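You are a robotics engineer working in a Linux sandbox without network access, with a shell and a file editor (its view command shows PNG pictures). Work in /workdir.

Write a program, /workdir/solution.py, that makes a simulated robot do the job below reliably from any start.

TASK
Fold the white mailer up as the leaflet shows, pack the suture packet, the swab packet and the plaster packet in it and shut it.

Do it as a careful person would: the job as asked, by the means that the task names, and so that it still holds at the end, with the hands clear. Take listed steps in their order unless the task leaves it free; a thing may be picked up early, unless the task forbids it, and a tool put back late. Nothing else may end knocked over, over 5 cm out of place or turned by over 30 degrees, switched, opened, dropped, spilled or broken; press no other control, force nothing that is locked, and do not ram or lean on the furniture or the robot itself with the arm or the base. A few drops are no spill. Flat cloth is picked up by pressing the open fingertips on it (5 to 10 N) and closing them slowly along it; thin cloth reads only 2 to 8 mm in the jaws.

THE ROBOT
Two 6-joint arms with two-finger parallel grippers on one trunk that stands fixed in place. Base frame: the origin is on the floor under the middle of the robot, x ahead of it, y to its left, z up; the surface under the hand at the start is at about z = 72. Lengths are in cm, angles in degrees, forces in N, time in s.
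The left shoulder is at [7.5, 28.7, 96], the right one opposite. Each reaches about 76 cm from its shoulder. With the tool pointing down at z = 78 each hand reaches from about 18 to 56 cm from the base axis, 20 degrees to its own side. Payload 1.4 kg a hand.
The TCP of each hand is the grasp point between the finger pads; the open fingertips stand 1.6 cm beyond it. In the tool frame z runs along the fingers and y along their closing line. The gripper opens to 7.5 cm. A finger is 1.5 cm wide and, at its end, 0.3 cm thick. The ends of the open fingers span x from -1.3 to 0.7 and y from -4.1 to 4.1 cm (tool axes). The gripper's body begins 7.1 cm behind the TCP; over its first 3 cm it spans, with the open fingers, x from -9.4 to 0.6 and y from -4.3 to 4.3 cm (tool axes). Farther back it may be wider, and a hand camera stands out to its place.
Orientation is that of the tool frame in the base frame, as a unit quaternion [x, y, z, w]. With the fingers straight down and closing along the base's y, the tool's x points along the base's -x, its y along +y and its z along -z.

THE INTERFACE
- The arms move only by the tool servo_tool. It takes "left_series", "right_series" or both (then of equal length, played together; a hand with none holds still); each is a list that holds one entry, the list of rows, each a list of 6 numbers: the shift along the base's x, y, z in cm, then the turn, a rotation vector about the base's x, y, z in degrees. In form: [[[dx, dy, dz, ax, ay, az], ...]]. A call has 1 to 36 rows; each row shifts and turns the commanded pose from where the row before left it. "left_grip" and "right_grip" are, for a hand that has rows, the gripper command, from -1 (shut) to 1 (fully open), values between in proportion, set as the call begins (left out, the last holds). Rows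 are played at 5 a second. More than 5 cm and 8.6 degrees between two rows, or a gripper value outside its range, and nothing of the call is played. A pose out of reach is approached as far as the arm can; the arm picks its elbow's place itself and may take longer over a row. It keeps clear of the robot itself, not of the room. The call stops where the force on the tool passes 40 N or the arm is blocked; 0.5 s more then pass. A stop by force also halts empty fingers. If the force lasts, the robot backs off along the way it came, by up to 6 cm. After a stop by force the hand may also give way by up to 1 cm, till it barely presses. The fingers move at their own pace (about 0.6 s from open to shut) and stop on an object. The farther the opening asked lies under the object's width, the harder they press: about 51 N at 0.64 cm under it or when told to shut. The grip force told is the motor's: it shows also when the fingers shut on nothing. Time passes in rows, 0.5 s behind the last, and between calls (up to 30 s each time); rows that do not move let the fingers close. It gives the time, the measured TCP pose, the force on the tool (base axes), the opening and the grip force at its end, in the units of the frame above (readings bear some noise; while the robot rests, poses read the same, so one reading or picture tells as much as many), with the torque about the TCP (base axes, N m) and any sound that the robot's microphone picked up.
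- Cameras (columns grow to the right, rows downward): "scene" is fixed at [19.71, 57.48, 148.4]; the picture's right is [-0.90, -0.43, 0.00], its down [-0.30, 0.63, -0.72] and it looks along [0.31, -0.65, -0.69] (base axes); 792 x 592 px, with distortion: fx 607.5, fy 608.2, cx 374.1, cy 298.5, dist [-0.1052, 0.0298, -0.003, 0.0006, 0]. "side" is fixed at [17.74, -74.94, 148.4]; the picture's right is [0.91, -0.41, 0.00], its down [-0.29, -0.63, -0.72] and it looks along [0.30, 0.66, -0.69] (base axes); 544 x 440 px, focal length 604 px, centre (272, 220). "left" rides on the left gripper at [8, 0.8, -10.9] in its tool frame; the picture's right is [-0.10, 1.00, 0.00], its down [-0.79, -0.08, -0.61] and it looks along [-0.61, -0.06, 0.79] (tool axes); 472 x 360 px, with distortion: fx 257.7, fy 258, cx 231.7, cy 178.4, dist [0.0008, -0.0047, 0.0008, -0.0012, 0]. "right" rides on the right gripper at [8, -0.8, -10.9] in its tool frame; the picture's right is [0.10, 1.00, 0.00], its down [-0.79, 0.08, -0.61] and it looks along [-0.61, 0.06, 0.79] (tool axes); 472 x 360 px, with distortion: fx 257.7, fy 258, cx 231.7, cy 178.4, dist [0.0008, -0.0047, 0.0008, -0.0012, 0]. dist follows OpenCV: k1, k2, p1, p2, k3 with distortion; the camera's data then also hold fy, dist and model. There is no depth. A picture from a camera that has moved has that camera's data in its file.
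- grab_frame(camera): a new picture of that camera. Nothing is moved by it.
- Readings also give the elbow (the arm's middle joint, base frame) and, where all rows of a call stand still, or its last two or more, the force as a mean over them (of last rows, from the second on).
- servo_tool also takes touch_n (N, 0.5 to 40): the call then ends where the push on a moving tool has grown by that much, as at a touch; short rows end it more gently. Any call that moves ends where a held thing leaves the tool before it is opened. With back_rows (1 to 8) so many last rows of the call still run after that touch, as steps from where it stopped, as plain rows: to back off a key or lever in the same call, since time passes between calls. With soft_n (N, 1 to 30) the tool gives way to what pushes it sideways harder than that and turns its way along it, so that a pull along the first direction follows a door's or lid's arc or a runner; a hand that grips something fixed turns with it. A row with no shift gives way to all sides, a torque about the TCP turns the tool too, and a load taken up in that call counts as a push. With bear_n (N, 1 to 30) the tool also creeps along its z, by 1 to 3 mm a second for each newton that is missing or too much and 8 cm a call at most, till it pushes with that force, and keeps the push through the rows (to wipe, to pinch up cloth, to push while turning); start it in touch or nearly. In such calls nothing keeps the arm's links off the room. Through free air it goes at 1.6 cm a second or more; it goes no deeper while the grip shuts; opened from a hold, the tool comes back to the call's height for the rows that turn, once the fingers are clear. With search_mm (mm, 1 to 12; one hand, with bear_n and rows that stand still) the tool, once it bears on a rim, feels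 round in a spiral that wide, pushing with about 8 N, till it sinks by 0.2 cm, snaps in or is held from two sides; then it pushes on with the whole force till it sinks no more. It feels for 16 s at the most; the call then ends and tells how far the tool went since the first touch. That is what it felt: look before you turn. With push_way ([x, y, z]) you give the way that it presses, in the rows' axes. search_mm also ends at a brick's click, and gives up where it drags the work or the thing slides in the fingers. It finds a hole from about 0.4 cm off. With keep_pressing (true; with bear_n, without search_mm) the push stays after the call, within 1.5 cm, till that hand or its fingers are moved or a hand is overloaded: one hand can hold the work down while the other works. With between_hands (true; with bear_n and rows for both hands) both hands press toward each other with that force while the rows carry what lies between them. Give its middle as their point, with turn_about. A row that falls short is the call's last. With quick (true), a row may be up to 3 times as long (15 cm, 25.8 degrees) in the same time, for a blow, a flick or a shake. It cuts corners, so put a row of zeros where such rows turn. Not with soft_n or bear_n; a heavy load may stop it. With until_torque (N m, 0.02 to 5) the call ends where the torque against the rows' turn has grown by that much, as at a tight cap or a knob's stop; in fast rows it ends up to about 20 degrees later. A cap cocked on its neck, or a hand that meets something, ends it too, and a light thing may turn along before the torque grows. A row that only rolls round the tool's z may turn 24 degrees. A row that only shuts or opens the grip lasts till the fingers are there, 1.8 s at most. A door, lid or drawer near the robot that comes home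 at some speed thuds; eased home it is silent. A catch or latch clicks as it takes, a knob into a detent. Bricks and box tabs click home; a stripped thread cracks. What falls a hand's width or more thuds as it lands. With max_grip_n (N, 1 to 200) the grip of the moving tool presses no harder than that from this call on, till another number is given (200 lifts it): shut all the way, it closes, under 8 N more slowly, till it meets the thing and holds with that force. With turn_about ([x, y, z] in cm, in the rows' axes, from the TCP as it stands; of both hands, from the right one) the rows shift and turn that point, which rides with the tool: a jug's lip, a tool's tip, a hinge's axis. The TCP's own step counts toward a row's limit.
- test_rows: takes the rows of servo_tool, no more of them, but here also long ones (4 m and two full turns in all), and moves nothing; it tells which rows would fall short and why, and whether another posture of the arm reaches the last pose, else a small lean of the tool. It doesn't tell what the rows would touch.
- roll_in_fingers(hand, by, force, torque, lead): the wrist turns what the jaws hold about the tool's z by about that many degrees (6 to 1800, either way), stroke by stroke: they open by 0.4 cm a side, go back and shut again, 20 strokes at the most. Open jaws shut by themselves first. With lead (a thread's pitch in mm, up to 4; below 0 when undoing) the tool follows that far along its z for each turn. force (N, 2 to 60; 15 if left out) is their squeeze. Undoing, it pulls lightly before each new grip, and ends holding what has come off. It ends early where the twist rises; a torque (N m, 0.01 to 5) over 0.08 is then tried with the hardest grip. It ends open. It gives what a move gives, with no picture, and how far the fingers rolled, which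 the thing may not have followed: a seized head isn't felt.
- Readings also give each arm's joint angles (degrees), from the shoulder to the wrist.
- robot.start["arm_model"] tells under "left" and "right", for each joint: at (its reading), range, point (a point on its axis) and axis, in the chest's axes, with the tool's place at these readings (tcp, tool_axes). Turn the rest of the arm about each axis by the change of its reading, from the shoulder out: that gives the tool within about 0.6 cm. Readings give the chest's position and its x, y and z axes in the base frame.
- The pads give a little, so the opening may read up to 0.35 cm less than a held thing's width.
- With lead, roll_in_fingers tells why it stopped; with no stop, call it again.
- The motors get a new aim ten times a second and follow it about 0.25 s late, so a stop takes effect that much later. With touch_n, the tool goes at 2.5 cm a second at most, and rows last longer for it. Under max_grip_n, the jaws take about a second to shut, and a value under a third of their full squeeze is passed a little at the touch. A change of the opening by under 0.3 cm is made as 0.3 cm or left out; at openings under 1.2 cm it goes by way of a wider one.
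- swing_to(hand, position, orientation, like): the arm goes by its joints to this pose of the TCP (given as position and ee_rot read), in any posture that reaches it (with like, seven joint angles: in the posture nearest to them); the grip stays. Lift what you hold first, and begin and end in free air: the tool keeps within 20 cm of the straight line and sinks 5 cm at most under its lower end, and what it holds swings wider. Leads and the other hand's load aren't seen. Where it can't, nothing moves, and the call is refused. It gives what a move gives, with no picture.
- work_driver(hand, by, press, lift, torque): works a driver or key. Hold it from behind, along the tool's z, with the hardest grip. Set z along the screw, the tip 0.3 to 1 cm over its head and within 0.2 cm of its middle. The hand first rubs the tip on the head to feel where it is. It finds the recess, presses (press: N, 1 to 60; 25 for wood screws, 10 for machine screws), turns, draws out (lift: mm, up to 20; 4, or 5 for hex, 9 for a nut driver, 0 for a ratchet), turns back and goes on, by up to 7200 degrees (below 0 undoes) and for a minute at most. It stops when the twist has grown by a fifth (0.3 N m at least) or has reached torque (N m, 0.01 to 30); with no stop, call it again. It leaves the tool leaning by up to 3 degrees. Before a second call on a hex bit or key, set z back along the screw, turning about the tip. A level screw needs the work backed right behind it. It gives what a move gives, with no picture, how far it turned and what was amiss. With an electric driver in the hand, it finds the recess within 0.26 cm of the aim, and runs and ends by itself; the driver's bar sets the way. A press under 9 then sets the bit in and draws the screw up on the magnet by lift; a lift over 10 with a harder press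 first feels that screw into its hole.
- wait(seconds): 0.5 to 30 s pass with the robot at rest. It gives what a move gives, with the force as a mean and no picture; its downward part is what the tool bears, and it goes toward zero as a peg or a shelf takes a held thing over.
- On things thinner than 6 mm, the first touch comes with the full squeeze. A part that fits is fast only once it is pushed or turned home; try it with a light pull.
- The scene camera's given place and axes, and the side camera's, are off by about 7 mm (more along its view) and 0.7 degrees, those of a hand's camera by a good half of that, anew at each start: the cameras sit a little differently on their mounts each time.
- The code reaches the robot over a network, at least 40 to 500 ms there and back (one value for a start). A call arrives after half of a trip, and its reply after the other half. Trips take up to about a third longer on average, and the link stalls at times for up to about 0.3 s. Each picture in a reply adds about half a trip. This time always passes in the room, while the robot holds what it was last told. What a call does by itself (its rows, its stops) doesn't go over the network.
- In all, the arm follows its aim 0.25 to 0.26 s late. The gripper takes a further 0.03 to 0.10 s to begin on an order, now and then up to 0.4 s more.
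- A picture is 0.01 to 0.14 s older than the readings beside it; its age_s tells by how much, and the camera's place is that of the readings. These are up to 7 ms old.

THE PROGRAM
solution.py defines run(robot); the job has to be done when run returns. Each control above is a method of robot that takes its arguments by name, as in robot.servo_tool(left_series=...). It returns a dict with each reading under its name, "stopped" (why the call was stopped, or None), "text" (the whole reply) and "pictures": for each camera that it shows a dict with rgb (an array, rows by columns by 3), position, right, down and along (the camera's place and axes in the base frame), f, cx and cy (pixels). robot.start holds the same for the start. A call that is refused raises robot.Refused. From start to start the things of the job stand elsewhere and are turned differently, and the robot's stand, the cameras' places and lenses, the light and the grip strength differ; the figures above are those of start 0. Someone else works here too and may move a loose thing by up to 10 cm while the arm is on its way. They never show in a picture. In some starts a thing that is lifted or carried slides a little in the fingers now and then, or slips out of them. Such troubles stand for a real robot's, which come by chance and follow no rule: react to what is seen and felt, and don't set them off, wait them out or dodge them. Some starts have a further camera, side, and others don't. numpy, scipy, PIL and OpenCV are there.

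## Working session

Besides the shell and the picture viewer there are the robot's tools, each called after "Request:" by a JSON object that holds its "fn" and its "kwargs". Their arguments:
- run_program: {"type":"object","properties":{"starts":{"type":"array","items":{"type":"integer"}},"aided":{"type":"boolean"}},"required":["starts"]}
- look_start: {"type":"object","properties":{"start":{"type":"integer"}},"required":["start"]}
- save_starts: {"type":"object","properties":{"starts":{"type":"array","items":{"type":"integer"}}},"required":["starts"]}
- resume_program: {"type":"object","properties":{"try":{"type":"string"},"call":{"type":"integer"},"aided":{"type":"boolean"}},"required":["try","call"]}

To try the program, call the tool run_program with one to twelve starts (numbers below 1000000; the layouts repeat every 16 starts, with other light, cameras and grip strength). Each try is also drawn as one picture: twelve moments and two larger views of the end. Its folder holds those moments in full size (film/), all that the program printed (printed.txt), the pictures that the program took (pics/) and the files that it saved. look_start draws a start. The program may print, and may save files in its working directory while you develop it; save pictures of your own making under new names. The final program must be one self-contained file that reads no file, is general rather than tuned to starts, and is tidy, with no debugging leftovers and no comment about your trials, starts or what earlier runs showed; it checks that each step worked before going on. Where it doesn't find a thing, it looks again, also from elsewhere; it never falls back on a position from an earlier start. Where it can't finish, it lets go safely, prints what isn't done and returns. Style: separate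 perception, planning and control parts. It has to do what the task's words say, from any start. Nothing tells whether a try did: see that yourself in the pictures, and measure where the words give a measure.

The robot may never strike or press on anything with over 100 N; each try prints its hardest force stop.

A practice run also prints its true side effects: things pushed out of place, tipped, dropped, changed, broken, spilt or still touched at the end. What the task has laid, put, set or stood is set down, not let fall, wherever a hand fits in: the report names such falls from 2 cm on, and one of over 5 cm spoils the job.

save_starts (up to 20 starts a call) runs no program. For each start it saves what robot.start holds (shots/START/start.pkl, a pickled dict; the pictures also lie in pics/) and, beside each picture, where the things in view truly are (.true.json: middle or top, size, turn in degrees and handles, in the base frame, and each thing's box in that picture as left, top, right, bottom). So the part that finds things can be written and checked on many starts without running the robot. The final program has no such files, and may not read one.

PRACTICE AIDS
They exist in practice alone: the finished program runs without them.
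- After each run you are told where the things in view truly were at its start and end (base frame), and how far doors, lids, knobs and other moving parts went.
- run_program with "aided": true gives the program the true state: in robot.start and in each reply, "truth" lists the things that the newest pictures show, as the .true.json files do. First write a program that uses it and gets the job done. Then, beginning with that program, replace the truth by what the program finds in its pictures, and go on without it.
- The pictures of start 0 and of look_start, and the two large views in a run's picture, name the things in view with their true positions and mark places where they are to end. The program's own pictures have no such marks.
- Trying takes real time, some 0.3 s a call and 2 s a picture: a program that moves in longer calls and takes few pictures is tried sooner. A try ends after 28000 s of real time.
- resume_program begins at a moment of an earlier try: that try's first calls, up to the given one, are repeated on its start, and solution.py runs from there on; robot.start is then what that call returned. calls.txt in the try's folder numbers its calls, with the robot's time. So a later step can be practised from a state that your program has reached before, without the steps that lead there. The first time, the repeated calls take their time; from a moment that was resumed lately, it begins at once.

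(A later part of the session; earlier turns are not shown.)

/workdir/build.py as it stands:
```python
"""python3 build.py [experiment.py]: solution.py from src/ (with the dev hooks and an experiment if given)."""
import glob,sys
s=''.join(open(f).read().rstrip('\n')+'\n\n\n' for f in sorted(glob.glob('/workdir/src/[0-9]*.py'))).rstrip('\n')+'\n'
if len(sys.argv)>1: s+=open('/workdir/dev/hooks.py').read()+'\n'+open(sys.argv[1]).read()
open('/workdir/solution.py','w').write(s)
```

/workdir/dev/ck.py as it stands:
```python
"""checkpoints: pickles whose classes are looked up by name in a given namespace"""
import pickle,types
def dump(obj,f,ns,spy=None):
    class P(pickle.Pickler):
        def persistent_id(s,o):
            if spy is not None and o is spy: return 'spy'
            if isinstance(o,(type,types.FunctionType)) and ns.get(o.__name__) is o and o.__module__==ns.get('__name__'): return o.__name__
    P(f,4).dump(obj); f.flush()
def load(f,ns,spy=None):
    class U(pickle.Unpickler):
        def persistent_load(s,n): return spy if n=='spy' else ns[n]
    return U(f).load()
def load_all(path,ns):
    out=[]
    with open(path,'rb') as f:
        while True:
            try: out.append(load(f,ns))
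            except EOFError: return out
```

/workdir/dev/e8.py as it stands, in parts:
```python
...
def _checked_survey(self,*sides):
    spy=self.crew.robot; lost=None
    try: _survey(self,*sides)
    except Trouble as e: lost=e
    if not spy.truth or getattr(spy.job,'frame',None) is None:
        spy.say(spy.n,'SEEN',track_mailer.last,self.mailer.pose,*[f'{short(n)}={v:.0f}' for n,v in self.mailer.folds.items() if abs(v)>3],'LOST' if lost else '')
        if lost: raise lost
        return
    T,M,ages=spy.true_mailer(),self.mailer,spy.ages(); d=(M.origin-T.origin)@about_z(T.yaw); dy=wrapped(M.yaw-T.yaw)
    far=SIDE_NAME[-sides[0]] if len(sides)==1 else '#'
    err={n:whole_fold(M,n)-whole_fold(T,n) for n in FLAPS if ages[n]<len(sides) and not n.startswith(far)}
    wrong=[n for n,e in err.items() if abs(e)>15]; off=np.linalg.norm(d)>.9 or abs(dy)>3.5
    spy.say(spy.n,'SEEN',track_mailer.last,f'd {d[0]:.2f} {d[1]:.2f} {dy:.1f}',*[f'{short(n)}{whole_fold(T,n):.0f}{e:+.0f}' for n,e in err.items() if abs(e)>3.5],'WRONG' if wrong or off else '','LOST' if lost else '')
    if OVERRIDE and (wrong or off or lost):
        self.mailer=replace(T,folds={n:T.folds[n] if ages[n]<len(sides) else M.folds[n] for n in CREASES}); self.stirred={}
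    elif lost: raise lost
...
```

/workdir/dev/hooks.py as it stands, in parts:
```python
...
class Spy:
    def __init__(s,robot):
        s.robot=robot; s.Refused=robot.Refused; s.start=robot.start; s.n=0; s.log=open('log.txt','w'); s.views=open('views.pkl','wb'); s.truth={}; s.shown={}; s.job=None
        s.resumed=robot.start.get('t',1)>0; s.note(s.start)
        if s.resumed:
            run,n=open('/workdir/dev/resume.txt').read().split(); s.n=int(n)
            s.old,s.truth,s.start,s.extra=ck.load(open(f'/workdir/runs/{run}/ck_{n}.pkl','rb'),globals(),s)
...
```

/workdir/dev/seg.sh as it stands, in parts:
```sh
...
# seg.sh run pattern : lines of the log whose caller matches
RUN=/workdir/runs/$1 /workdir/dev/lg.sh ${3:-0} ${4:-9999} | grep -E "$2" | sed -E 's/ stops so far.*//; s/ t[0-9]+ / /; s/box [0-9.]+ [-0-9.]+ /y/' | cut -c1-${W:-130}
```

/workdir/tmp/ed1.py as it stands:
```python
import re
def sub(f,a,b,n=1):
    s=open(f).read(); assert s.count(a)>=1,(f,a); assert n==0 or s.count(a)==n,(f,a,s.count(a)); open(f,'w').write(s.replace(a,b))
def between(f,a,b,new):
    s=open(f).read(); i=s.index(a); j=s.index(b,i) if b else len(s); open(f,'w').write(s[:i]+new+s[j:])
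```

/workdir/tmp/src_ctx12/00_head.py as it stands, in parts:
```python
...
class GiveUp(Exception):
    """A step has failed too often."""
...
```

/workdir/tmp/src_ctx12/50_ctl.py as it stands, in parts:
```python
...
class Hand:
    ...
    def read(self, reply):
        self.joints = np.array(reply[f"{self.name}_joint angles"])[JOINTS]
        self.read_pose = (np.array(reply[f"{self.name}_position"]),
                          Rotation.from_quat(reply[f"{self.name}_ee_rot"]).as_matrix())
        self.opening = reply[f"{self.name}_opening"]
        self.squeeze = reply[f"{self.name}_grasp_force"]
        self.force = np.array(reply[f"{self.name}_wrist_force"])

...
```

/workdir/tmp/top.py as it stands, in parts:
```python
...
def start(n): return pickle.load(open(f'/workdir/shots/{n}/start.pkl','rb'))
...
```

```bash
cd /workdir; sed -n '76,290p' runs/051_start18/log.txt | grep -v '_spy\|look<\|stand_by\|back_off' | cut -c1-150 | awk 'NR<125'
```

```text
282 t789 follow<draw box 41.3 -1.3 -2 | lid=64 | l [ 0.6 10.5  7.1] F[-1  1 -9] op6.4 g2
283 t790 follow<draw box 41.3 -1.3 -2 | lid=60 | l [ 1.  10.4  7.2] F[  0  -1 -12] op5.7 g3
284 t791 follow<draw box 41.3 -1.3 -2 | lid=55 | l [ 1.6 10.4  7.2] F[  0  -1 -13] op4.9 g4
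285 SEEN 1v 1.7s 0.83/252 d 0.09 0.14 -0.6 front76+16 WRONG 
286 t795 follow<lift_off_ears box 41.3 -1.3 -2 | back=86 lid=52 Lwing=-1 | l [ 2.2 10.6  7.1] F[ 0  0 -1] op4.8 stopped:stopped in row 4 (left hand): 
287 t796 follow<lift_off_ears box 41.3 -1.3 -2 |  | r [-2.5 19.7 18.6] F[-1 -1  0] op7.5
288 t798 follow<lift_off_ears box 40.9 -1.4 -2 |  | l [ 2.  10.7  8.8] F[0 0 2] op4.8
289 SEEN 1v 1.6s 0.88/339 d 0.07 0.05 -0.1  
290 t802 follow<approach box 40.8 -1.5 -2 | back=92 | l [-0.3  9.8  7.6] F[-3 -1  1] op7.2
291 t804 follow<press_ears box 40.2 -1.6 0 | lid=58 | l [0.8 9.3 6.9] F[  1  -2 -10] op7.2
292 t805 follow<draw box 40.1 -1.6 0 | back=89 lid=54 | l [1.5 9.3 7. ] F[  1  -1 -10] op6.4 g5
293 t806 follow<draw box 39.9 -1.6 -1 | back=81 lid=60 | l [2.5 9.4 6.9] F[  1  -2 -13] op5.7 g6
294 t808 follow<draw box 39.5 -1.5 -3 | back=73 lid=67 Lwing=3 | l [3.4 9.5 6.9] F[ -3  -2 -13] op4.9 g9
295 SEEN 1v 2.7s 0.62/268 d 0.02 -0.15 -0.0 back73+16 lid67-17 WRONG 
296 t814 follow<lift_off_ears box 38.9 -1.4 -6 | lid=61 | l [3.8 9.7 6.8] F[ 0  0 -1] op4.8 g1 stopped:stopped in row 5 (left hand): the held thing le
297 t814 follow<lift_off_ears box 38.9 -1.4 -6 |  | r [ 1.2 19.5 18.7] F[-1 -1  1] op7.5
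298 t817 follow<lift_off_ears box 38.8 -1.4 -6 | lid=56 | l [3.7 9.7 8.9] F[-1 -1  2] op4.7
299 SEEN 1v 3.0s 0.63/298 d 0.10 -0.13 -0.2 lid56+14  
300 t822 follow<approach box 38.6 -1.6 -6 | back=83 | l [0.5 9.7 7.9] F[-2  0  2] op7.4
301 t824 follow<press_ears box 38.6 -1.7 -6 | back=92 lid=64 Lwing=0 | l [0.3 9.6 6.7] F[  1  -2 -11] op7.5 g1
302 t825 follow<draw box 38.6 -1.7 -6 | lid=57 | l [0.6 9.5 6.9] F[ -1  -1 -12] op6.4 g3
303 t826 follow<draw box 38.5 -1.7 -6 | lid=50 | l [1.3 9.4 7. ] F[  0  -4 -16] op5.4 g12
304 t828 follow<draw box 38.5 -1.7 -6 |  | l [1.3 9.4 7. ] F[  2  -3 -17] op5.4 g11
305 SEEN 1v 2.9s 0.61/226 d 0.15 -0.03 0.0 lid50+19 WRONG 
306 t833 follow<lift_off_ears box 37.6 -1.8 -6 | back=84 lid=45 | l [2.  9.6 9.1] F[1 0 3] op4.2 stopped:stopped in row 7 (left hand): the held thing 
307 t834 follow<lift_off_ears box 37.6 -1.8 -6 |  | r [ 2.5 19.  18.7] F[-1  0  1] op7.5
308 t835 follow<lift_off_ears box 37.6 -1.8 -6 |  | l [2.1 9.6 9.2] F[ 1 -1  2] op4.2
309 SEEN 1v 2.2s 0.86/287 d 0.11 0.04 0.2  
311 t840 follow<lift_off_ears box 37.6 -1.8 -6 |  | l [2.2 9.6 9.5] F[0 0 2] op4.2
312 t842 follow<let_go_of_ears box 37.1 -0.8 0 | lid=49 | l [-0.5 13.1 11.2] F[-3  0  2] op4.2
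313 t848 swing<let_go_of_ears box 37.1 -0.8 0 |  | l [-1.6 18.2 16.2] F[0 0 2] op4.2
314 TROUBLE the walls don't come square
318 SEEN 2v 4.2s 0.90/697 d 0.01 -0.04 -0.3  
318 MARK locking a side wall
318 MARK laying the mailer straight
319 t862 swing<make_room_for box 37.1 -0.8 0 |  | r [-7.7 32.3 23.7] F[3 2 2] op7.5
320 t865 swing<slide box 36.3 -4.4 7 | lid=54 | l [-4.5  8.4 12.7] F[-2 -1 -2] op5.1
321 t868 follow<approach box 39.4 -5.8 0 | back=92 lid=87 | l [-7.5  8.3  5.7] F[ 3 -3 -6] op5.1
322 t872 grip<slide box 40.7 -8.1 1 | lid=69 Lfe=63 Rfe=74 | l [-8.  10.4  5.4] F[ 0  2 -1] op0.0
322 TROUBLE the front wall is not between the fingers
329 SEEN 2v 33.4s 0.89/554 d -0.01 0.23 0.1 Rbe80+8  
329 MARK laying the mailer straight
329 MARK moving the plaster packet aside
330 t919 swing<look_from box 41.0 -8.5 1 |  | r [-6.2 26.   9. ] F[ 0  0 -2] op7.5
332 t921 follow<approach box 41.0 -8.5 1 |  | r [-5.8 25.9  4.2] F[-1 -1 -2] op7.5
333 t923 follow<take_packet box 41.3 -8.4 3 |  | r [-5.7 25.9  1.5] F[ 4  0 -2] op7.5
334 t927 grip<take_packet box 41.3 -8.4 3 |  | r [-5.5 25.9  1.4] F[ 3  0 -2] op4.1 g11
335 t929 follow<take_packet box 41.3 -8.4 3 |  | r [-5.5 25.9  5.4] F[1 0 2] op4.1 g11
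336 t931 follow<approach box 41.3 -8.4 3 |  | r [ 9.5 27.4  5.6] F[5 2 0] op4.1 g11
337 t933 follow<set_down box 41.3 -8.4 3 |  | r [ 8.9 27.2  1.5] F[-1  0 -3] op4.1 g11
338 t935 grip<set_down box 41.3 -8.4 3 |  | r [ 9.1 27.1  1.4] F[ 0  0 -1] op7.5
339 t938 follow<set_down box 41.3 -8.4 3 |  | r [ 7.1 27.  10. ] F[-3 -1  1] op7.5
340 t941 swing<move_aside box 41.3 -8.4 3 |  | r [-12.9  23.9  24.2] F[-2 -1 -1] op7.5
343 SEEN 2v 1.6s 0.89/663 d 0.01 -0.06 0.1 Rbe80+7  
343 MARK laying the mailer straight
344 t950 swing<make_room_for box 41.3 -8.4 3 |  | r [-12.9  23.7  24.1] F[0 0 2] op7.5
345 t952 swing<slide box 41.2 -11.9 8 | lid=59 | l [-5.9  8.3 11.7] F[ 2 -5  1] op5.0
346 t955 follow<approach box 43.4 -14.3 9 | front=81 lid=72 | l [-6.2 10.3  5.4] F[ 2 -3 -4] op5.0
347 t959 grip<slide box 45.6 -14.9 22 T7 | front=76 back=90 tuck=-30 Lout=7 | l [-4.7 11.9  5.8] F[ 1 -3 -3] op0.0
347 TROUBLE the front wall is not between the fingers
354 SEEN 2v 32.2s 0.85/547 d -0.01 0.01 -0.6 tuck-10+7  
354 MARK laying the mailer straight
354 MARK moving the plaster packet aside
355 t1004 swing<look_from box 45.4 -14.8 23 |  | r [-4.  20.5  9.5] F[4 4 0] op7.5
357 t1006 swing<look_from box 45.4 -14.8 23 |  | r [-4.5 24.5  9.5] F[5 4 0] op7.5
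359 t1009 follow<approach box 45.4 -14.8 23 |  | r [-3.4 24.4  4.1] F[ 3  1 -2] op7.5
360 t1010 follow<take_packet box 45.5 -14.8 23 |  | r [-2.7 24.5  2.3] F[ 5  3 -6] op7.5
361 t1017 grip<take_packet box 46.9 -16.9 23 |  | r [-2.4 21.8  2.5] F[ 1  0 -6] op1.8 g10
361 TROUBLE the plaster packet is not in the fingers
368 SEEN 2v 3.5s 0.82/742 d -0.05 -0.03 -0.8 tuck-10+11  
368 MARK moving the plaster packet aside
369 t1034 swing<look_from box 46.8 -16.7 24 |  | r [-5.5 22.   8.1] F[4 3 0] op7.5
371 t1036 swing<look_from box 46.8 -16.7 24 |  | r [-4.7 24.1  8.7] F[4 4 0] op7.5
373 t1039 follow<approach box 46.8 -16.7 24 |  | r [-3.2 24.3  3.8] F[ 5  3 -1] op7.5
374 t1040 follow<take_packet box 46.9 -16.7 24 |  | r [-2.8 24.2  2.3] F[ 7  5 -7] op7.5
375 t1047 grip<take_packet box 48.0 -18.8 26 |  | r [-2.9 21.7  2.6] F[ 3  2 -6] op1.8 g6
375 TROUBLE the plaster packet is not in the fingers
382 SEEN 2v 3.4s 0.86/693 d -0.07 -0.03 -0.5 tuck-10+4  
385 SEEN 2v 3.2s 0.83/852 d -0.05 0.12 -0.5 tuck-10+8  
385 MARK laying the mailer straight
385 MARK moving the plaster packet aside
386 t1069 swing<look_from box 47.9 -18.6 26 |  | r [-6.  21.3  8. ] F[ 2  0 -1] op7.5
388 t1071 swing<look_from box 47.9 -18.6 26 |  | r [-4.8 23.8  9. ] F[5 6 1] op7.5
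390 t1073 follow<approach box 47.9 -18.6 26 |  | r [-3.2 23.8  4.3] F[ 4  3 -1] op7.5
391 t1075 follow<take_packet box 48.2 -18.7 27 |  | r [-3.3 23.7  2.3] F[ 7  3 -6] op7.5
392 t1081 grip<take_packet box 49.1 -20.0 27 | Rin=22 | r [-3.1 22.2  2.7] F[ 2  0 -8] op4.3 g8
393 t1083 follow<take_packet box 49.0 -19.6 27 |  | r [-3.6 22.1  4.5] F[1 2 2] op2.6
393 TROUBLE the plaster packet is not in the fingers
400 SEEN 2v 2.8s 0.84/881 d -0.10 0.19 -0.2 tuck-10+9  
400 MARK moving the plaster packet aside
401 t1099 swing<look_from box 49.0 -19.6 27 |  | r [-5.4 22.2 10.4] F[6 5 0] op7.5
403 t1101 swing<look_from box 49.0 -19.6 27 |  | r [-4.6 22.4 10.2] F[6 5 0] op7.5
405 t1104 follow<approach box 49.0 -19.6 27 |  | r [-3.5 22.4  4.3] F[ 4  4 -1] op7.5
406 t1105 follow<take_packet box 49.1 -19.7 27 | Rtop=1 | r [-2.9 22.5  2.2] F[ 6  5 -3] op7.5
407 t1112 grip<take_packet box 50.3 -21.0 28 | lid=54 Rin=28 | r [-3.1 20.9  2.6] F[ 4  2 -5] op4.6 g6
408 t1114 follow<take_packet box 50.1 -20.6 27 | Rin=19 | r [-3.3 21.   4.9] F[-1 -1  2] op2.2
408 TROUBLE the plaster packet is not in the fingers
415 SEEN 2v 2.6s 0.85/876 d 0.09 0.31 -0.4 tuck-10+10  
415 MARK moving the plaster packet aside
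416 t1130 swing<look_from box 50.1 -20.6 27 |  | r [-5.2 21.1 10.5] F[5 4 0] op7.5
418 t1132 follow<approach box 50.1 -20.6 27 |  | r [-3.3 21.5  5. ] F[ 5  4 -1] op7.5
419 t1133 follow<take_packet box 50.3 -20.6 28 | Rin=26 | r [-3.4 21.3  2. ] F[ 6  5 -2] op7.5
420 t1140 grip<take_packet box 51.4 -22.2 29 | back=78 Rtop=5 Rin=40 | r [-3.4 19.8  2.3] F[ 3  1 -4] op4.8 g7
421 t1142 follow<take_packet box 51.0 -21.4 28 | Rtop=2 Rin=24 | r [-3.7 20.1  5.3] F[1 1 1] op2.7
421 TROUBLE the plaster packet is not in the fingers
428 SEEN 2v 3.2s 0.81/801 d -0.08 0.12 -0.4 tuck-10+15  
428 MARK moving the plaster packet aside
429 t1159 swing<look_from box 51.0 -21.4 28 |  | r [-5.4 20.3 10.3] F[4 3 0] op7.5
431 t1163 swing<look_from box 51.0 -21.4 28 |  | l [18.7 58.3 22. ] F[-5  2 -1] op7.5
433 t1166 swing<look_from box 51.0 -21.4 28 |  | l [ 1.  48.4 24.1] F[-3  2  0] op7.5
435 t1168 swing<look_from box 51.0 -21.4 28 |  | l [ 7.4 57.7 23.8] F[-3  2 -2] op7.5
437 t1172 swing<look_from box 51.0 -21.4 28 |  | r [-17.9  10.1  22.7] F[-3 -2 -2] op7.5
439 t1174 swing<look_from box 51.0 -21.4 28 |  | r [-19.8  -9.6  24.5] F[-3 -2  0] op7.5
441 t1177 swing<look_from box 51.0 -21.4 28 |  | r [-23.8   0.2  24.2] F[-3 -1 -2] op7.5
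445 t1186 swing<look_from box 51.0 -21.4 28 |  | r [-5.  20.9  9.1] F[5 6 0] op7.5
447 t1189 swing<look_from box 51.0 -21.4 28 |  | l [18.7 58.2 21.7] F[ 5 -1  2] op7.5
449 t1192 swing<look_from box 51.0 -21.4 28 |  | l [ 1.3 48.7 24. ] F[-2  2  0] op7.5
451 t1195 swing<look_from box 51.0 -21.4 28 |  | l [ 7.6 57.7 24. ] F[-3  3 -1] op7.5
453 t1198 swing<look_from box 51.0 -21.4 28 |  | r [-18.   10.1  22.4] F[-3 -2 -1] op7.5
455 t1201 swing<look_from box 51.0 -21.4 28 |  | r [-19.8 -10.   24.1] F[-3 -2 -1] op7.5
457 t1204 swing<look_from box 51.0 -21.4 28 |  | r [-24.    0.2  23.9] F[-3 -1 -1] op7.5
```

```bash
cd /workdir; cat > tmp/e_m.py <<'E'
from ed1 import *
f='dev/hooks.py'
sub(f,"run,n=open('/workdir/dev/resume.txt').read().split(); s.n=int(n)","run,n,s.skip_to,s.stop_at=open('/workdir/dev/resume.txt').read().split(); s.n=int(n)")
sub(f,"s.resumed=robot.start.get('t',1)>0;","s.skip_to=None; s.stop_at='#'; s.resumed=robot.start.get('t',1)>0;")
sub(f,"    spy=self.crew.robot\n    def logged","""    spy=self.crew.robot
    if spy.skip_to and spy.skip_to not in what: return
    spy.skip_to=None
    if spy.stop_at in what: raise GiveUp('dev stop')
    def logged""")
E
PYTHONPATH=tmp python3 tmp/e_m.py; echo "050_start18 218 locking packing" > dev/resume.txt; python3 build.py dev/e8.py
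```

```text
(no output)
```

Request:
{"fn": "resume_program", "kwargs": {"try": "050_start18", "call": 218, "aided": true}}

```text
start 18: the program ran to its end; ended at 1419 s after 372 calls; force stops 0; side effects: none; picture: runs/052_start18/film.png
truly, at the start (base frame, cm): white mailer middle [34.4, 11.7, 72.1], turned -78.0 degrees; suture packet middle [40.5, 43.8, 72.8], turned 6.0 degrees; white mailer inside top [34.8, 11.7, 72.3], turned -78.0 degrees; swab packet middle [51.6, 38.7, 72.8], turned -119.0 degrees; plaster packet middle [37.2, -29.3, 72.8], turned -15.0 degrees; white mailer right front ear middle [28.6, -1.2, 72.1], turned to -0.0 degrees (shut 90.0, open 0.0); white mailer front wall middle [26.1, 9.9, 72.1], turned to -0.0 degrees (shut 90.0, open 0.0); white mailer right outer wall middle [37.0, -0.6, 72.1], turned to -0.0 degrees (shut 90.0, open 0.0); white mailer right wall top middle [37.8, -4.0, 72.1], turned to 0.0 degrees (shut 90.0, open 0.0); white mailer right inner wall middle [38.5, -7.3, 72.1], turned to 0.0 degrees (shut 90.0, open 0.0); white mailer left wall top middle [31.1, 27.3, 72.1], turned to 0.0 degrees (shut 90.0, open 0.0); white mailer left outer wall middle [31.8, 23.9, 72.1], turned to -0.0 degrees (shut 90.0, open 0.0); white mailer right back ear middle [45.0, 2.3, 72.1], turned to 0.0 degrees (shut 90.0, open 0.0); white mailer left inner wall middle [30.3, 30.6, 72.1], turned to 0.0 degrees (shut 90.0, open 0.0); white mailer left front ear middle [23.8, 21.0, 72.1], turned to -0.0 degrees (shut 90.0, open 0.0); white mailer back wall middle [42.8, 13.5, 72.1], turned to -0.0 degrees (shut 90.0, open 0.0)
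truly, at the end (base frame, cm): white mailer middle [41.4, -1.0, 72.1], turned -92.0 degrees; suture packet middle [40.5, 43.8, 72.8], turned 6.0 degrees; white mailer inside top [41.8, -1.0, 72.3], turned -92.0 degrees; swab packet middle [51.6, 38.7, 72.8], turned -119.0 degrees; plaster packet middle [36.5, -34.3, 72.8], turned 0.0 degrees; suture hank middle [33.8, 51.1, 75.7], turned -90.0 degrees; white mailer right wall top middle [40.9, -14.4, 77.4], turned to 28.7 degrees (shut 90.0, open 0.0); suture hank middle [33.8, 54.1, 75.7], turned -90.0 degrees; white mailer right inner wall middle [41.0, -11.6, 78.8], turned to 78.8 degrees (shut 90.0, open 0.0); white mailer left inner wall middle [42.2, 18.3, 72.9], turned to 14.3 degrees (shut 90.0, open 0.0); white mailer right lid wing middle [49.0, -11.8, 83.4], turned to 0.0 degrees (shut 90.0, open 0.0); suture hank middle [33.8, 57.1, 75.7], turned -90.0 degrees; white mailer right front ear middle [37.2, -10.2, 75.6], turned to 80.3 degrees (shut 90.0, open 0.0); white mailer right outer wall middle [41.0, -12.3, 74.6], turned to 50.6 degrees (shut 90.0, open 0.0); white mailer left wall top middle [42.0, 15.0, 72.2], turned to -0.7 degrees (shut 90.0, open 0.0); white mailer left front ear middle [37.9, 8.6, 75.6], turned to 78.4 degrees (shut 90.0, open 0.0)
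truly, parts that move: white mailer right front ear turns from 90 (shut) to 0 (open) degrees: -0 at the start, -0 to 95.6 on the way, 80.3 at the end; white mailer front wall turns from 90 (shut) to 0 (open) degrees: -0 at the start, -0 to 92.6 on the way, 76.5 at the end; white mailer right outer wall turns from 90 (shut) to 0 (open) degrees: -0 at the start, -0 to 90.5 on the way, 50.6 at the end; white mailer right wall top turns from 90 (shut) to 0 (open) degrees: 0 at the start, -5.8 to 72.2 on the way, 28.7 at the end; white mailer right inner wall turns from 90 (shut) to 0 (open) degrees: 0 at the start, 0 to 141.8 on the way, 78.8 at the end; white mailer left wall top turns from 90 (shut) to 0 (open) degrees: 0 at the start, -1.4 to 0 on the way, -0.7 at the end; white mailer left outer wall turns from 90 (shut) to 0 (open) degrees: -0 at the start, -0 to 0.9 on the way, 0.4 at the end; white mailer right back ear turns from 90 (shut) to 0 (open) degrees: 0 at the start, 0 to 90.1 on the way, 78.8 at the end
locking a side wall: the walls don't come square
GAVE UP locking a side wall
```

```bash
cd /workdir; cat runs/052_start18/log.txt | grep -v '_spy\|look<\|stand_by\|back_off' | sed -E 's/ stops so far.*//; s/box [0-9.]+ [-0-9.]+ /y/' | cut -c1-140 | head -130
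```

```text
218 MARK locking a side wall
219 t596 swing<come_over_ears y0 | front=68 back=59 Lfe=78 Lbe=76 Lin=14 Rfe=80 Rbe=79 Rin=13 | l [-2.1 14.  10.8] F[ 0  0 -1] op7.5
220 t598 swing<come_over_ears y0 |  | l [-2.  14.  10.7] F[ 0  1 -1] op7.5
221 t600 follow<approach y0 |  | l [0.8 9.7 8. ] F[ 3 -2 -2] op7.5
222 t602 follow<press_ears y0 | front=74 back=53 | l [1.3 9.7 6.3] F[  1  -1 -10] op7.5
223 t604 follow<draw y0 | front=77 back=58 | l [1.5 9.6 6.2] F[ -1  -3 -16] op5.7
224 t605 follow<draw y0 | back=79 | l [0.3 9.5 5.9] F[  1  -2 -18] op3.5
225 t607 follow<draw y0 | back=93 Lbe=78 | l [-0.3  9.5  5.3] F[  3  -3 -17] op2.0
226 SEEN 1v 1.5s 0.78/307 d -0.08 0.12 0.2  
227 t611 follow<lift_off_ears y1 | front=74 back=77 Lbe=76 | l [-0.4  9.7  8.7] F[-1 -1  2] op1.7
228 SEEN 1v 1.5s 0.90/336 d -0.08 0.01 -0.4  
229 t615 follow<approach y1 |  | l [-0.4  9.7  7.5] F[-1  0 -1] op7.4
230 t617 follow<press_ears y1 |  | l [-0.6  9.7  6.4] F[  1   0 -12] op7.4
231 t618 follow<draw y1 | front=80 | l [-0.5  9.6  6.4] F[  4  -2 -18] op6.5
232 t619 follow<draw y1 | front=88 back=82 | l [-0.4  9.5  6.2] F[  4  -3 -17] op5.2
233 t620 follow<draw y1 | front=92 back=86 | l [-0.3  9.5  6. ] F[  2  -3 -18] op4.1
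234 SEEN 1v 1.8s 0.71/385 d -0.01 -0.04 -0.6  
235 t624 follow<draw y1 | front=90 back=89 | l [-0.6  9.4  5.9] F[  4  -4 -16] op4.1
236 SEEN 1v 1.9s 0.79/394 d 0.00 0.13 -0.8  
237 t631 swing<lift_side_wall y1 | Lbe=78 | r [-1.5 24.   7.9] F[ 1  0 -2] op3.2
238 t633 follow<approach y1 |  | r [-1.5 24.7  2.3] F[ 2  1 -2] op3.2
239 t636 follow<lift_side_wall y1 | Lfe=80 Rout=5 Rtop=3 Rin=24 | r [-2.3 18.2  1.5] F[-1 -3 -2] op3.2
240 t639 follow<lift_side_wall y1 | Rout=12 Rtop=6 Rin=30 | r [-2.  17.9  3.4] F[-1 -1  0] op0.2 g49
241 t642 follow<lift_side_wall y1 | Lbe=82 Rfe=83 Rbe=87 Rout=68 Rtop=4 Rin=22 | r [-1.8 11.8  9.2] F[ 3 -3  0] op0.3 g15
242 t646 follow<lift_side_wall y1 | front=78 Rfe=80 Rout=34 | r [-2.2 17.3  6.8] F[ 0  1 -1] op4.0
243 t647 follow<lift_side_wall y1 | Rtop=1 | r [-1.6 21.2 11.2] F[1 1 3] op4.0
245 SEEN 1v 4.2s 0.71/316 d 0.12 -0.13 -0.4 front78+5  
246 t660 swing<roll_side_wall y1 |  | r [-3.8 24.3  6.6] F[-1  0 -1] op3.2
247 t662 follow<approach y1 | Rout=30 | r [-1.5 19.2  6.1] F[ 3 -1 -3] op3.2
248 t666 follow<roll_side_wall y1 | Rfe=90 Rbe=90 Rout=90 Rtop=13 Rin=40 | r [-1.7  9.7  5.4] F[ 4 -6 -4] op3.2
249 t668 follow<press_ridge y1 | Rtop=29 Rin=92 | r [-1.5  9.7  3.7] F[  2   0 -13] op3.3 g5
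250 t670 follow<press_ridge y1 | Rout=87 Rtop=68 Rin=65 | r [-2.1  9.7  3. ] F[  3   1 -26] op3.4 g13
251 t673 follow<press_ridge y1 | Rtop=60 Rin=79 | r [-1.4  9.7  3.2] F[ 1 -1  0] op3.2
252 t676 follow<seat_side_wall y1 | Rin=92 | r [-0.8  8.   2.5] F[ 3 -2 -2] op3.2
253 t678 follow<stroke_side_wall y1 | Rin=108 | r [-0.8  8.6  2.5] F[ 1  0 -1] op1.9 g4 stopped:stopped in row 2 (right hand): the held thin
254 t679 follow<stroke_side_wall y1 |  | l [-0.6  9.1  6. ] F[  1  -2 -15] op4.2
255 t680 follow<stroke_side_wall y1 | Rout=90 | r [-0.8  8.6  2.5] F[-2  2  3] op1.9 g3
256 t683 follow<stroke_side_wall y1 | Lfe=78 Rtop=58 Rin=120 | r [-0.8  9.   2.4] F[-2  1  0] op1.0 g8
257 t685 follow<stroke_side_wall y1 |  | r [-1.4  9.2  0.4] F[ -2   2 -18] op0.9 g7
258 t687 follow<stroke_side_wall y1 |  | r [-1.1  9.   0.6] F[-1  1  2] op0.9 g8
259 t689 follow<stroke_side_wall y1 | Rtop=52 Rin=114 | r [-1.2  8.5  2.3] F[0 0 0] op2.0
260 t691 follow<stroke_side_wall y1 | Rtop=58 Rin=121 | r [-1.3  9.   2.2] F[-1  3  0] op0.8 g26
261 t694 follow<stroke_side_wall y1 | Rtop=60 | r [-1.7  9.3  1.6] F[  3   1 -30] op0.8 g26
262 t696 follow<stroke_side_wall y1 | Rin=119 | r [-1.3  9.   2.1] F[ 3  2 -8] op0.8 g26
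263 t697 follow<seat_side_wall y1 | Rtop=52 Rin=104 | r [-1.2  8.3  2.6] F[ 0 -1  3] op3.2
264 t701 follow<seat_side_wall y1 | Rfe=87 Rout=80 Rtop=38 Rin=78 | r [-1.8 10.3  4. ] F[-1  0 -2] op3.2 g1
265 t703 follow<press_ridge y1 | Rfe=96 Rout=86 Rtop=30 Rin=92 | r [-1.8  9.7  3.6] F[  3  -4 -15] op3.3 g8
266 t705 follow<press_ridge y1 | Rtop=35 Rin=89 | r [-2.5  9.5  3.1] F[  4  -4 -30] op3.4 g15
267 t708 follow<press_ridge y1 | Rfe=89 Rtop=49 Rin=94 | r [-1.5  9.7  2.9] F[0 0 1] op3.2
268 t711 follow<seat_side_wall y1 | Rout=89 Rin=104 | r [-1.   7.9  2.4] F[ 2 -3 -1] op3.2
269 t713 follow<stroke_side_wall y1 | Rtop=52 Rin=116 | r [-1.2  8.6  2.5] F[-4  3  1] op1.8
270 t715 follow<stroke_side_wall y1 | Rtop=58 Rin=121 | r [-1.2  9.   2.4] F[-3  3 -1] op0.8 g19
271 t717 follow<stroke_side_wall y1 |  | r [-1.6  9.4  1.4] F[  4   0 -26] op0.9 g21
272 t719 follow<stroke_side_wall y1 | Rtop=60 Rin=119 | r [-1.1  9.   1.9] F[ 3 -1 -6] op0.9 g19
273 t721 follow<stroke_side_wall y1 | Rtop=53 Rin=114 | r [-1.2  8.5  2.3] F[-1  0  3] op2.0
274 t723 follow<stroke_side_wall y1 | Rtop=58 Rin=121 | r [-1.2  9.   2.3] F[-1  3  0] op0.8 g26
275 t725 follow<stroke_side_wall y1 |  | r [-1.6  9.3  1.7] F[  3   1 -28] op0.8 g25
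276 t727 follow<stroke_side_wall y1 | Rtop=60 Rin=119 | r [-1.2  9.   2.2] F[  3  -1 -10] op0.8 g26
277 t728 follow<seat_side_wall y1 | Rtop=51 Rin=102 | r [-1.2  8.   2.7] F[ 1 -1  2] op3.2
278 t733 follow<seat_side_wall y1 | Rout=80 Rtop=38 Rin=79 | r [-1.8 10.3  3.9] F[-1  0 -2] op3.2 g1
279 t734 follow<press_ridge y1 | Rfe=95 Rout=85 Rtop=30 Rin=91 | r [-1.8  9.8  3.6] F[  3  -3 -14] op3.3 g7
280 t736 follow<press_ridge y1 | Rtop=33 | r [-2.5  9.7  3.1] F[  2  -1 -28] op3.4 g13
281 t740 follow<press_ridge y1 | Rfe=89 Rout=88 Rtop=48 Rin=94 | r [-1.6  9.6  2.9] F[1 0 2] op3.2
282 t743 follow<seat_side_wall y1 | Rin=105 | r [-1.   8.   2.4] F[ 3 -1 -2] op3.2
283 t744 follow<stroke_side_wall y0 | Rout=90 Rtop=52 Rin=117 | r [-1.   8.7  2.4] F[-3  3  2] op1.8
284 t746 follow<stroke_side_wall y0 | Rtop=58 Rin=121 | r [-1.1  9.1  2.4] F[-2  3  0] op0.9 g15
285 t749 follow<stroke_side_wall y0 |  | r [-1.4  9.2  0.5] F[ -1   2 -16] op0.9 g12
286 t751 follow<stroke_side_wall y0 |  | r [-1.2  9.   0.6] F[0 1 3] op0.9 g12
287 t752 follow<stroke_side_wall y0 | Rtop=53 Rin=114 | r [-1.4  8.5  2.1] F[0 0 3] op2.0
288 t754 follow<stroke_side_wall y0 | Rtop=58 Rin=121 | r [-1.5  9.   2.1] F[-3  4  0] op0.8 g33
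289 t757 follow<stroke_side_wall y0 |  | r [-1.8  9.4  1.3] F[  3   1 -28] op0.8 g33
290 t759 follow<stroke_side_wall y0 |  | r [-1.3  9.   2. ] F[ 5  0 -8] op0.8 g34
291 t760 follow<seat_side_wall y0 | Rtop=50 Rin=102 | r [-1.1  8.3  3. ] F[0 0 2] op3.6
292 t761 follow<seat_side_wall y0 | Rout=88 Rtop=47 Rin=96 | r [-1.2  8.3  3. ] F[ 1 -1  1] op5.5
293 t763 follow<seat_side_wall y0 | Rtop=45 Rin=91 | r [-1.2  8.3  3.1] F[ 1 -2  0] op7.5
294 t767 follow<seat_side_wall y0 | Rtop=35 Rin=73 | r [-0.9 14.2 14.3] F[-2  2  0] op7.5
296 t773 follow<lift_off_ears y0 | back=77 Lfe=76 Lbe=76 | l [-1.2  9.4  8.5] F[-1 -1  1] op4.2
297 t775 follow<let_go_of_ears y0 |  | l [-2.3 14.3 10.6] F[1 1 2] op4.2
298 t780 swing<let_go_of_ears y0 | Rfe=80 Rout=51 | l [-4.1 19.  16.1] F[ 1 -1  2] op4.2
301 SEEN 2v 7.5s 0.87/713 d -0.00 0.01 0.1 Rbe79-12 Rout51+4 Rin108+4  
301 MARK locking a side wall
302 t798 swing<come_over_ears y0 |  | l [-2.7 14.1 10.9] F[-1  1 -1] op7.5
303 t799 swing<come_over_ears y0 |  | l [-2.2 14.  10.4] F[ 1 -1 -1] op7.5
304 t802 follow<approach y0 |  | l [-0.1  9.4  7.9] F[ 3  0 -2] op7.5
305 t804 follow<press_ears y0 | back=72 | l [0.5 9.4 6.4] F[  2  -1 -10] op7.5
306 t805 follow<draw y0 |  | l [1.1 9.5 6.3] F[  2  -2 -14] op6.6
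307 t806 follow<draw y0 | front=76 | l [1.5 9.4 6.4] F[  2  -3 -16] op5.4
308 t808 follow<draw y0 |  | l [1.8 9.4 6.3] F[  2  -3 -17] op4.5
309 SEEN 1v 1.8s 0.83/347 d 0.13 -0.02 0.2  
310 t813 follow<lift_off_ears y0 |  | l [2.  9.7 8.7] F[0 0 3] op4.5
311 SEEN 1v 1.9s 0.86/352 d 0.01 0.02 0.3  
312 t816 follow<approach y0 |  | l [0.2 9.8 7.3] F[-3  0  2] op7.3
313 t819 follow<press_ears y0 | back=68 | l [0.2 9.6 6.3] F[  1  -1 -12] op7.3
314 t820 follow<draw y0 | Lbe=79 | l [0.5 9.4 6.3] F[  2  -3 -17] op6.1
315 t821 follow<draw y0 | back=76 | l [0.6 9.4 6.2] F[  3  -3 -17] op4.9
316 t822 follow<draw y0 | back=86 | l [-0.   9.3  6. ] F[  5  -3 -18] op3.8
317 SEEN 1v 1.4s 0.80/294 d 0.02 -0.06 0.3  
318 t826 follow<lift_off_ears y0 | back=77 Lbe=76 | l [0.3 9.5 9.1] F[-1  0  2] op3.6
319 SEEN 1v 1.7s 0.86/317 d -0.08 0.05 0.3  
320 t830 follow<approach y0 |  | l [-0.4  9.8  7.6] F[ 0  0 -1] op7.5
321 t832 follow<press_ears y0 |  | l [-0.8  9.6  6.4] F[  0   0 -10] op7.4
322 t833 follow<draw y0 | front=83 | l [-0.6  9.5  6.4] F[  6  -2 -17] op6.5
323 t834 follow<draw y0 | front=89 back=80 Lfe=78 | l [-0.5  9.5  6.2] F[  3  -4 -17] op5.5
324 t835 follow<draw y0 | front=93 back=84 | l [-0.6  9.5  6. ] F[  4  -5 -19] op4.5
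325 SEEN 1v 2.2s 0.76/337 d -0.12 -0.12 0.2  
326 t840 follow<draw y0 | front=90 | l [-1.1  9.5  5.9] F[  3  -2 -16] op4.1
327 SEEN 1v 1.4s 0.75/292 d -0.08 -0.12 0.4  
328 t843 follow<draw y0 | back=87 | l [-1.2  9.5  5.8] F[  3  -1 -15] op3.8
329 SEEN 1v 1.4s 0.83/276 d -0.08 0.06 0.4  
330 t849 swing<roll_side_wall y0 | Rout=48 | r [-3.7 18.4  8.2] F[-1 -1 -2] op3.2
331 t850 follow<approach y0 | Rfe=86 Rbe=84 | r [-1.5 15.2  4.8] F[ 1 -1 -2] op3.2
332 t854 follow<roll_side_wall y0 | Rfe=90 Rbe=90 Rout=90 | r [-1.7  9.6  5.2] F[ 1 -4 -2] op3.2
333 t855 follow<press_ridge y0 | Rout=87 Rtop=62 Rin=82 | r [-2.1  9.7  3.3] F[  6  -3 -15] op3.3 g9
334 t857 follow<press_ridge y0 | Rtop=72 Rin=68 | r [-2.6  9.4  2.9] F[  6  -4 -33] op3.5 g17
335 t861 follow<press_ridge y0 | Rtop=55 Rin=89 | r [-1.6  9.6  2.8] F[ 1 -1  1] op3.2
336 t864 follow<seat_side_wall y0 | Rin=100 | r [-1.1  8.   2.4] F[ 2 -3 -1] op3.2
337 t865 follow<stroke_side_wall y0 | Rout=89 Rtop=59 Rin=109 | r [-1.2  8.6  2.3] F[-3  3  0] op2.0
338 t867 follow<stroke_side_wall y0 | Rtop=62 Rin=117 | r [-1.2  9.   2.3] F[-2  2  1] op0.8 g27
339 t869 follow<stroke_side_wall y0 |  | r [-1.6  9.3  1.7] F[  3  -1 -29] op0.8 g26
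340 t871 follow<stroke_side_wall y0 |  | r [-1.2  9.   2.2] F[  4  -1 -11] op0.8 g26
341 t872 follow<stroke_side_wall y0 | Rtop=60 Rin=108 | r [-1.3  8.5  2.3] F[ 0 -1  2] op2.0
342 t875 follow<stroke_side_wall y0 | Rtop=63 Rin=117 | r [-1.2  9.   2.3] F[-2  2  0] op0.9 g10
343 t877 follow<stroke_side_wall y0 | Rtop=69 Rin=111 | r [-1.4  9.2  0.9] F[  0   1 -22] op0.9 g11
344 t879 follow<stroke_side_wall y0 |  | r [-1.3  9.   1. ] F[ 1  0 -1] op0.9 g11
345 t880 follow<seat_side_wall y0 | Rtop=55 Rin=100 | r [-1.   8.   2.3] F[ 0 -1  2] op3.2
346 t884 follow<seat_side_wall y0 | Rout=80 Rtop=42 Rin=79 | r [-1.7 10.3  3.8] F[-1 -2 -1] op3.2 g1
347 t887 follow<press_ridge y0 | Rout=83 Rtop=46 Rin=84 | r [-1.8  9.9  3.4] F[  5  -6 -16] op3.2 g9
348 t888 follow<press_ridge y0 | Rtop=50 Rin=78 | r [-2.2  9.7  3. ] F[  5  -1 -32] op3.4 g16
349 t891 follow<press_ridge y0 | Rout=86 Rtop=52 Rin=88 | r [-1.5  9.9  2.8] F[ 0  1 -1] op3.2 g1 stopped:stopped in row 7 (right hand): the
350 t892 follow<press_ridge y0 |  | l [-1.3  9.5  5.8] F[  2  -2 -17] op3.8
```

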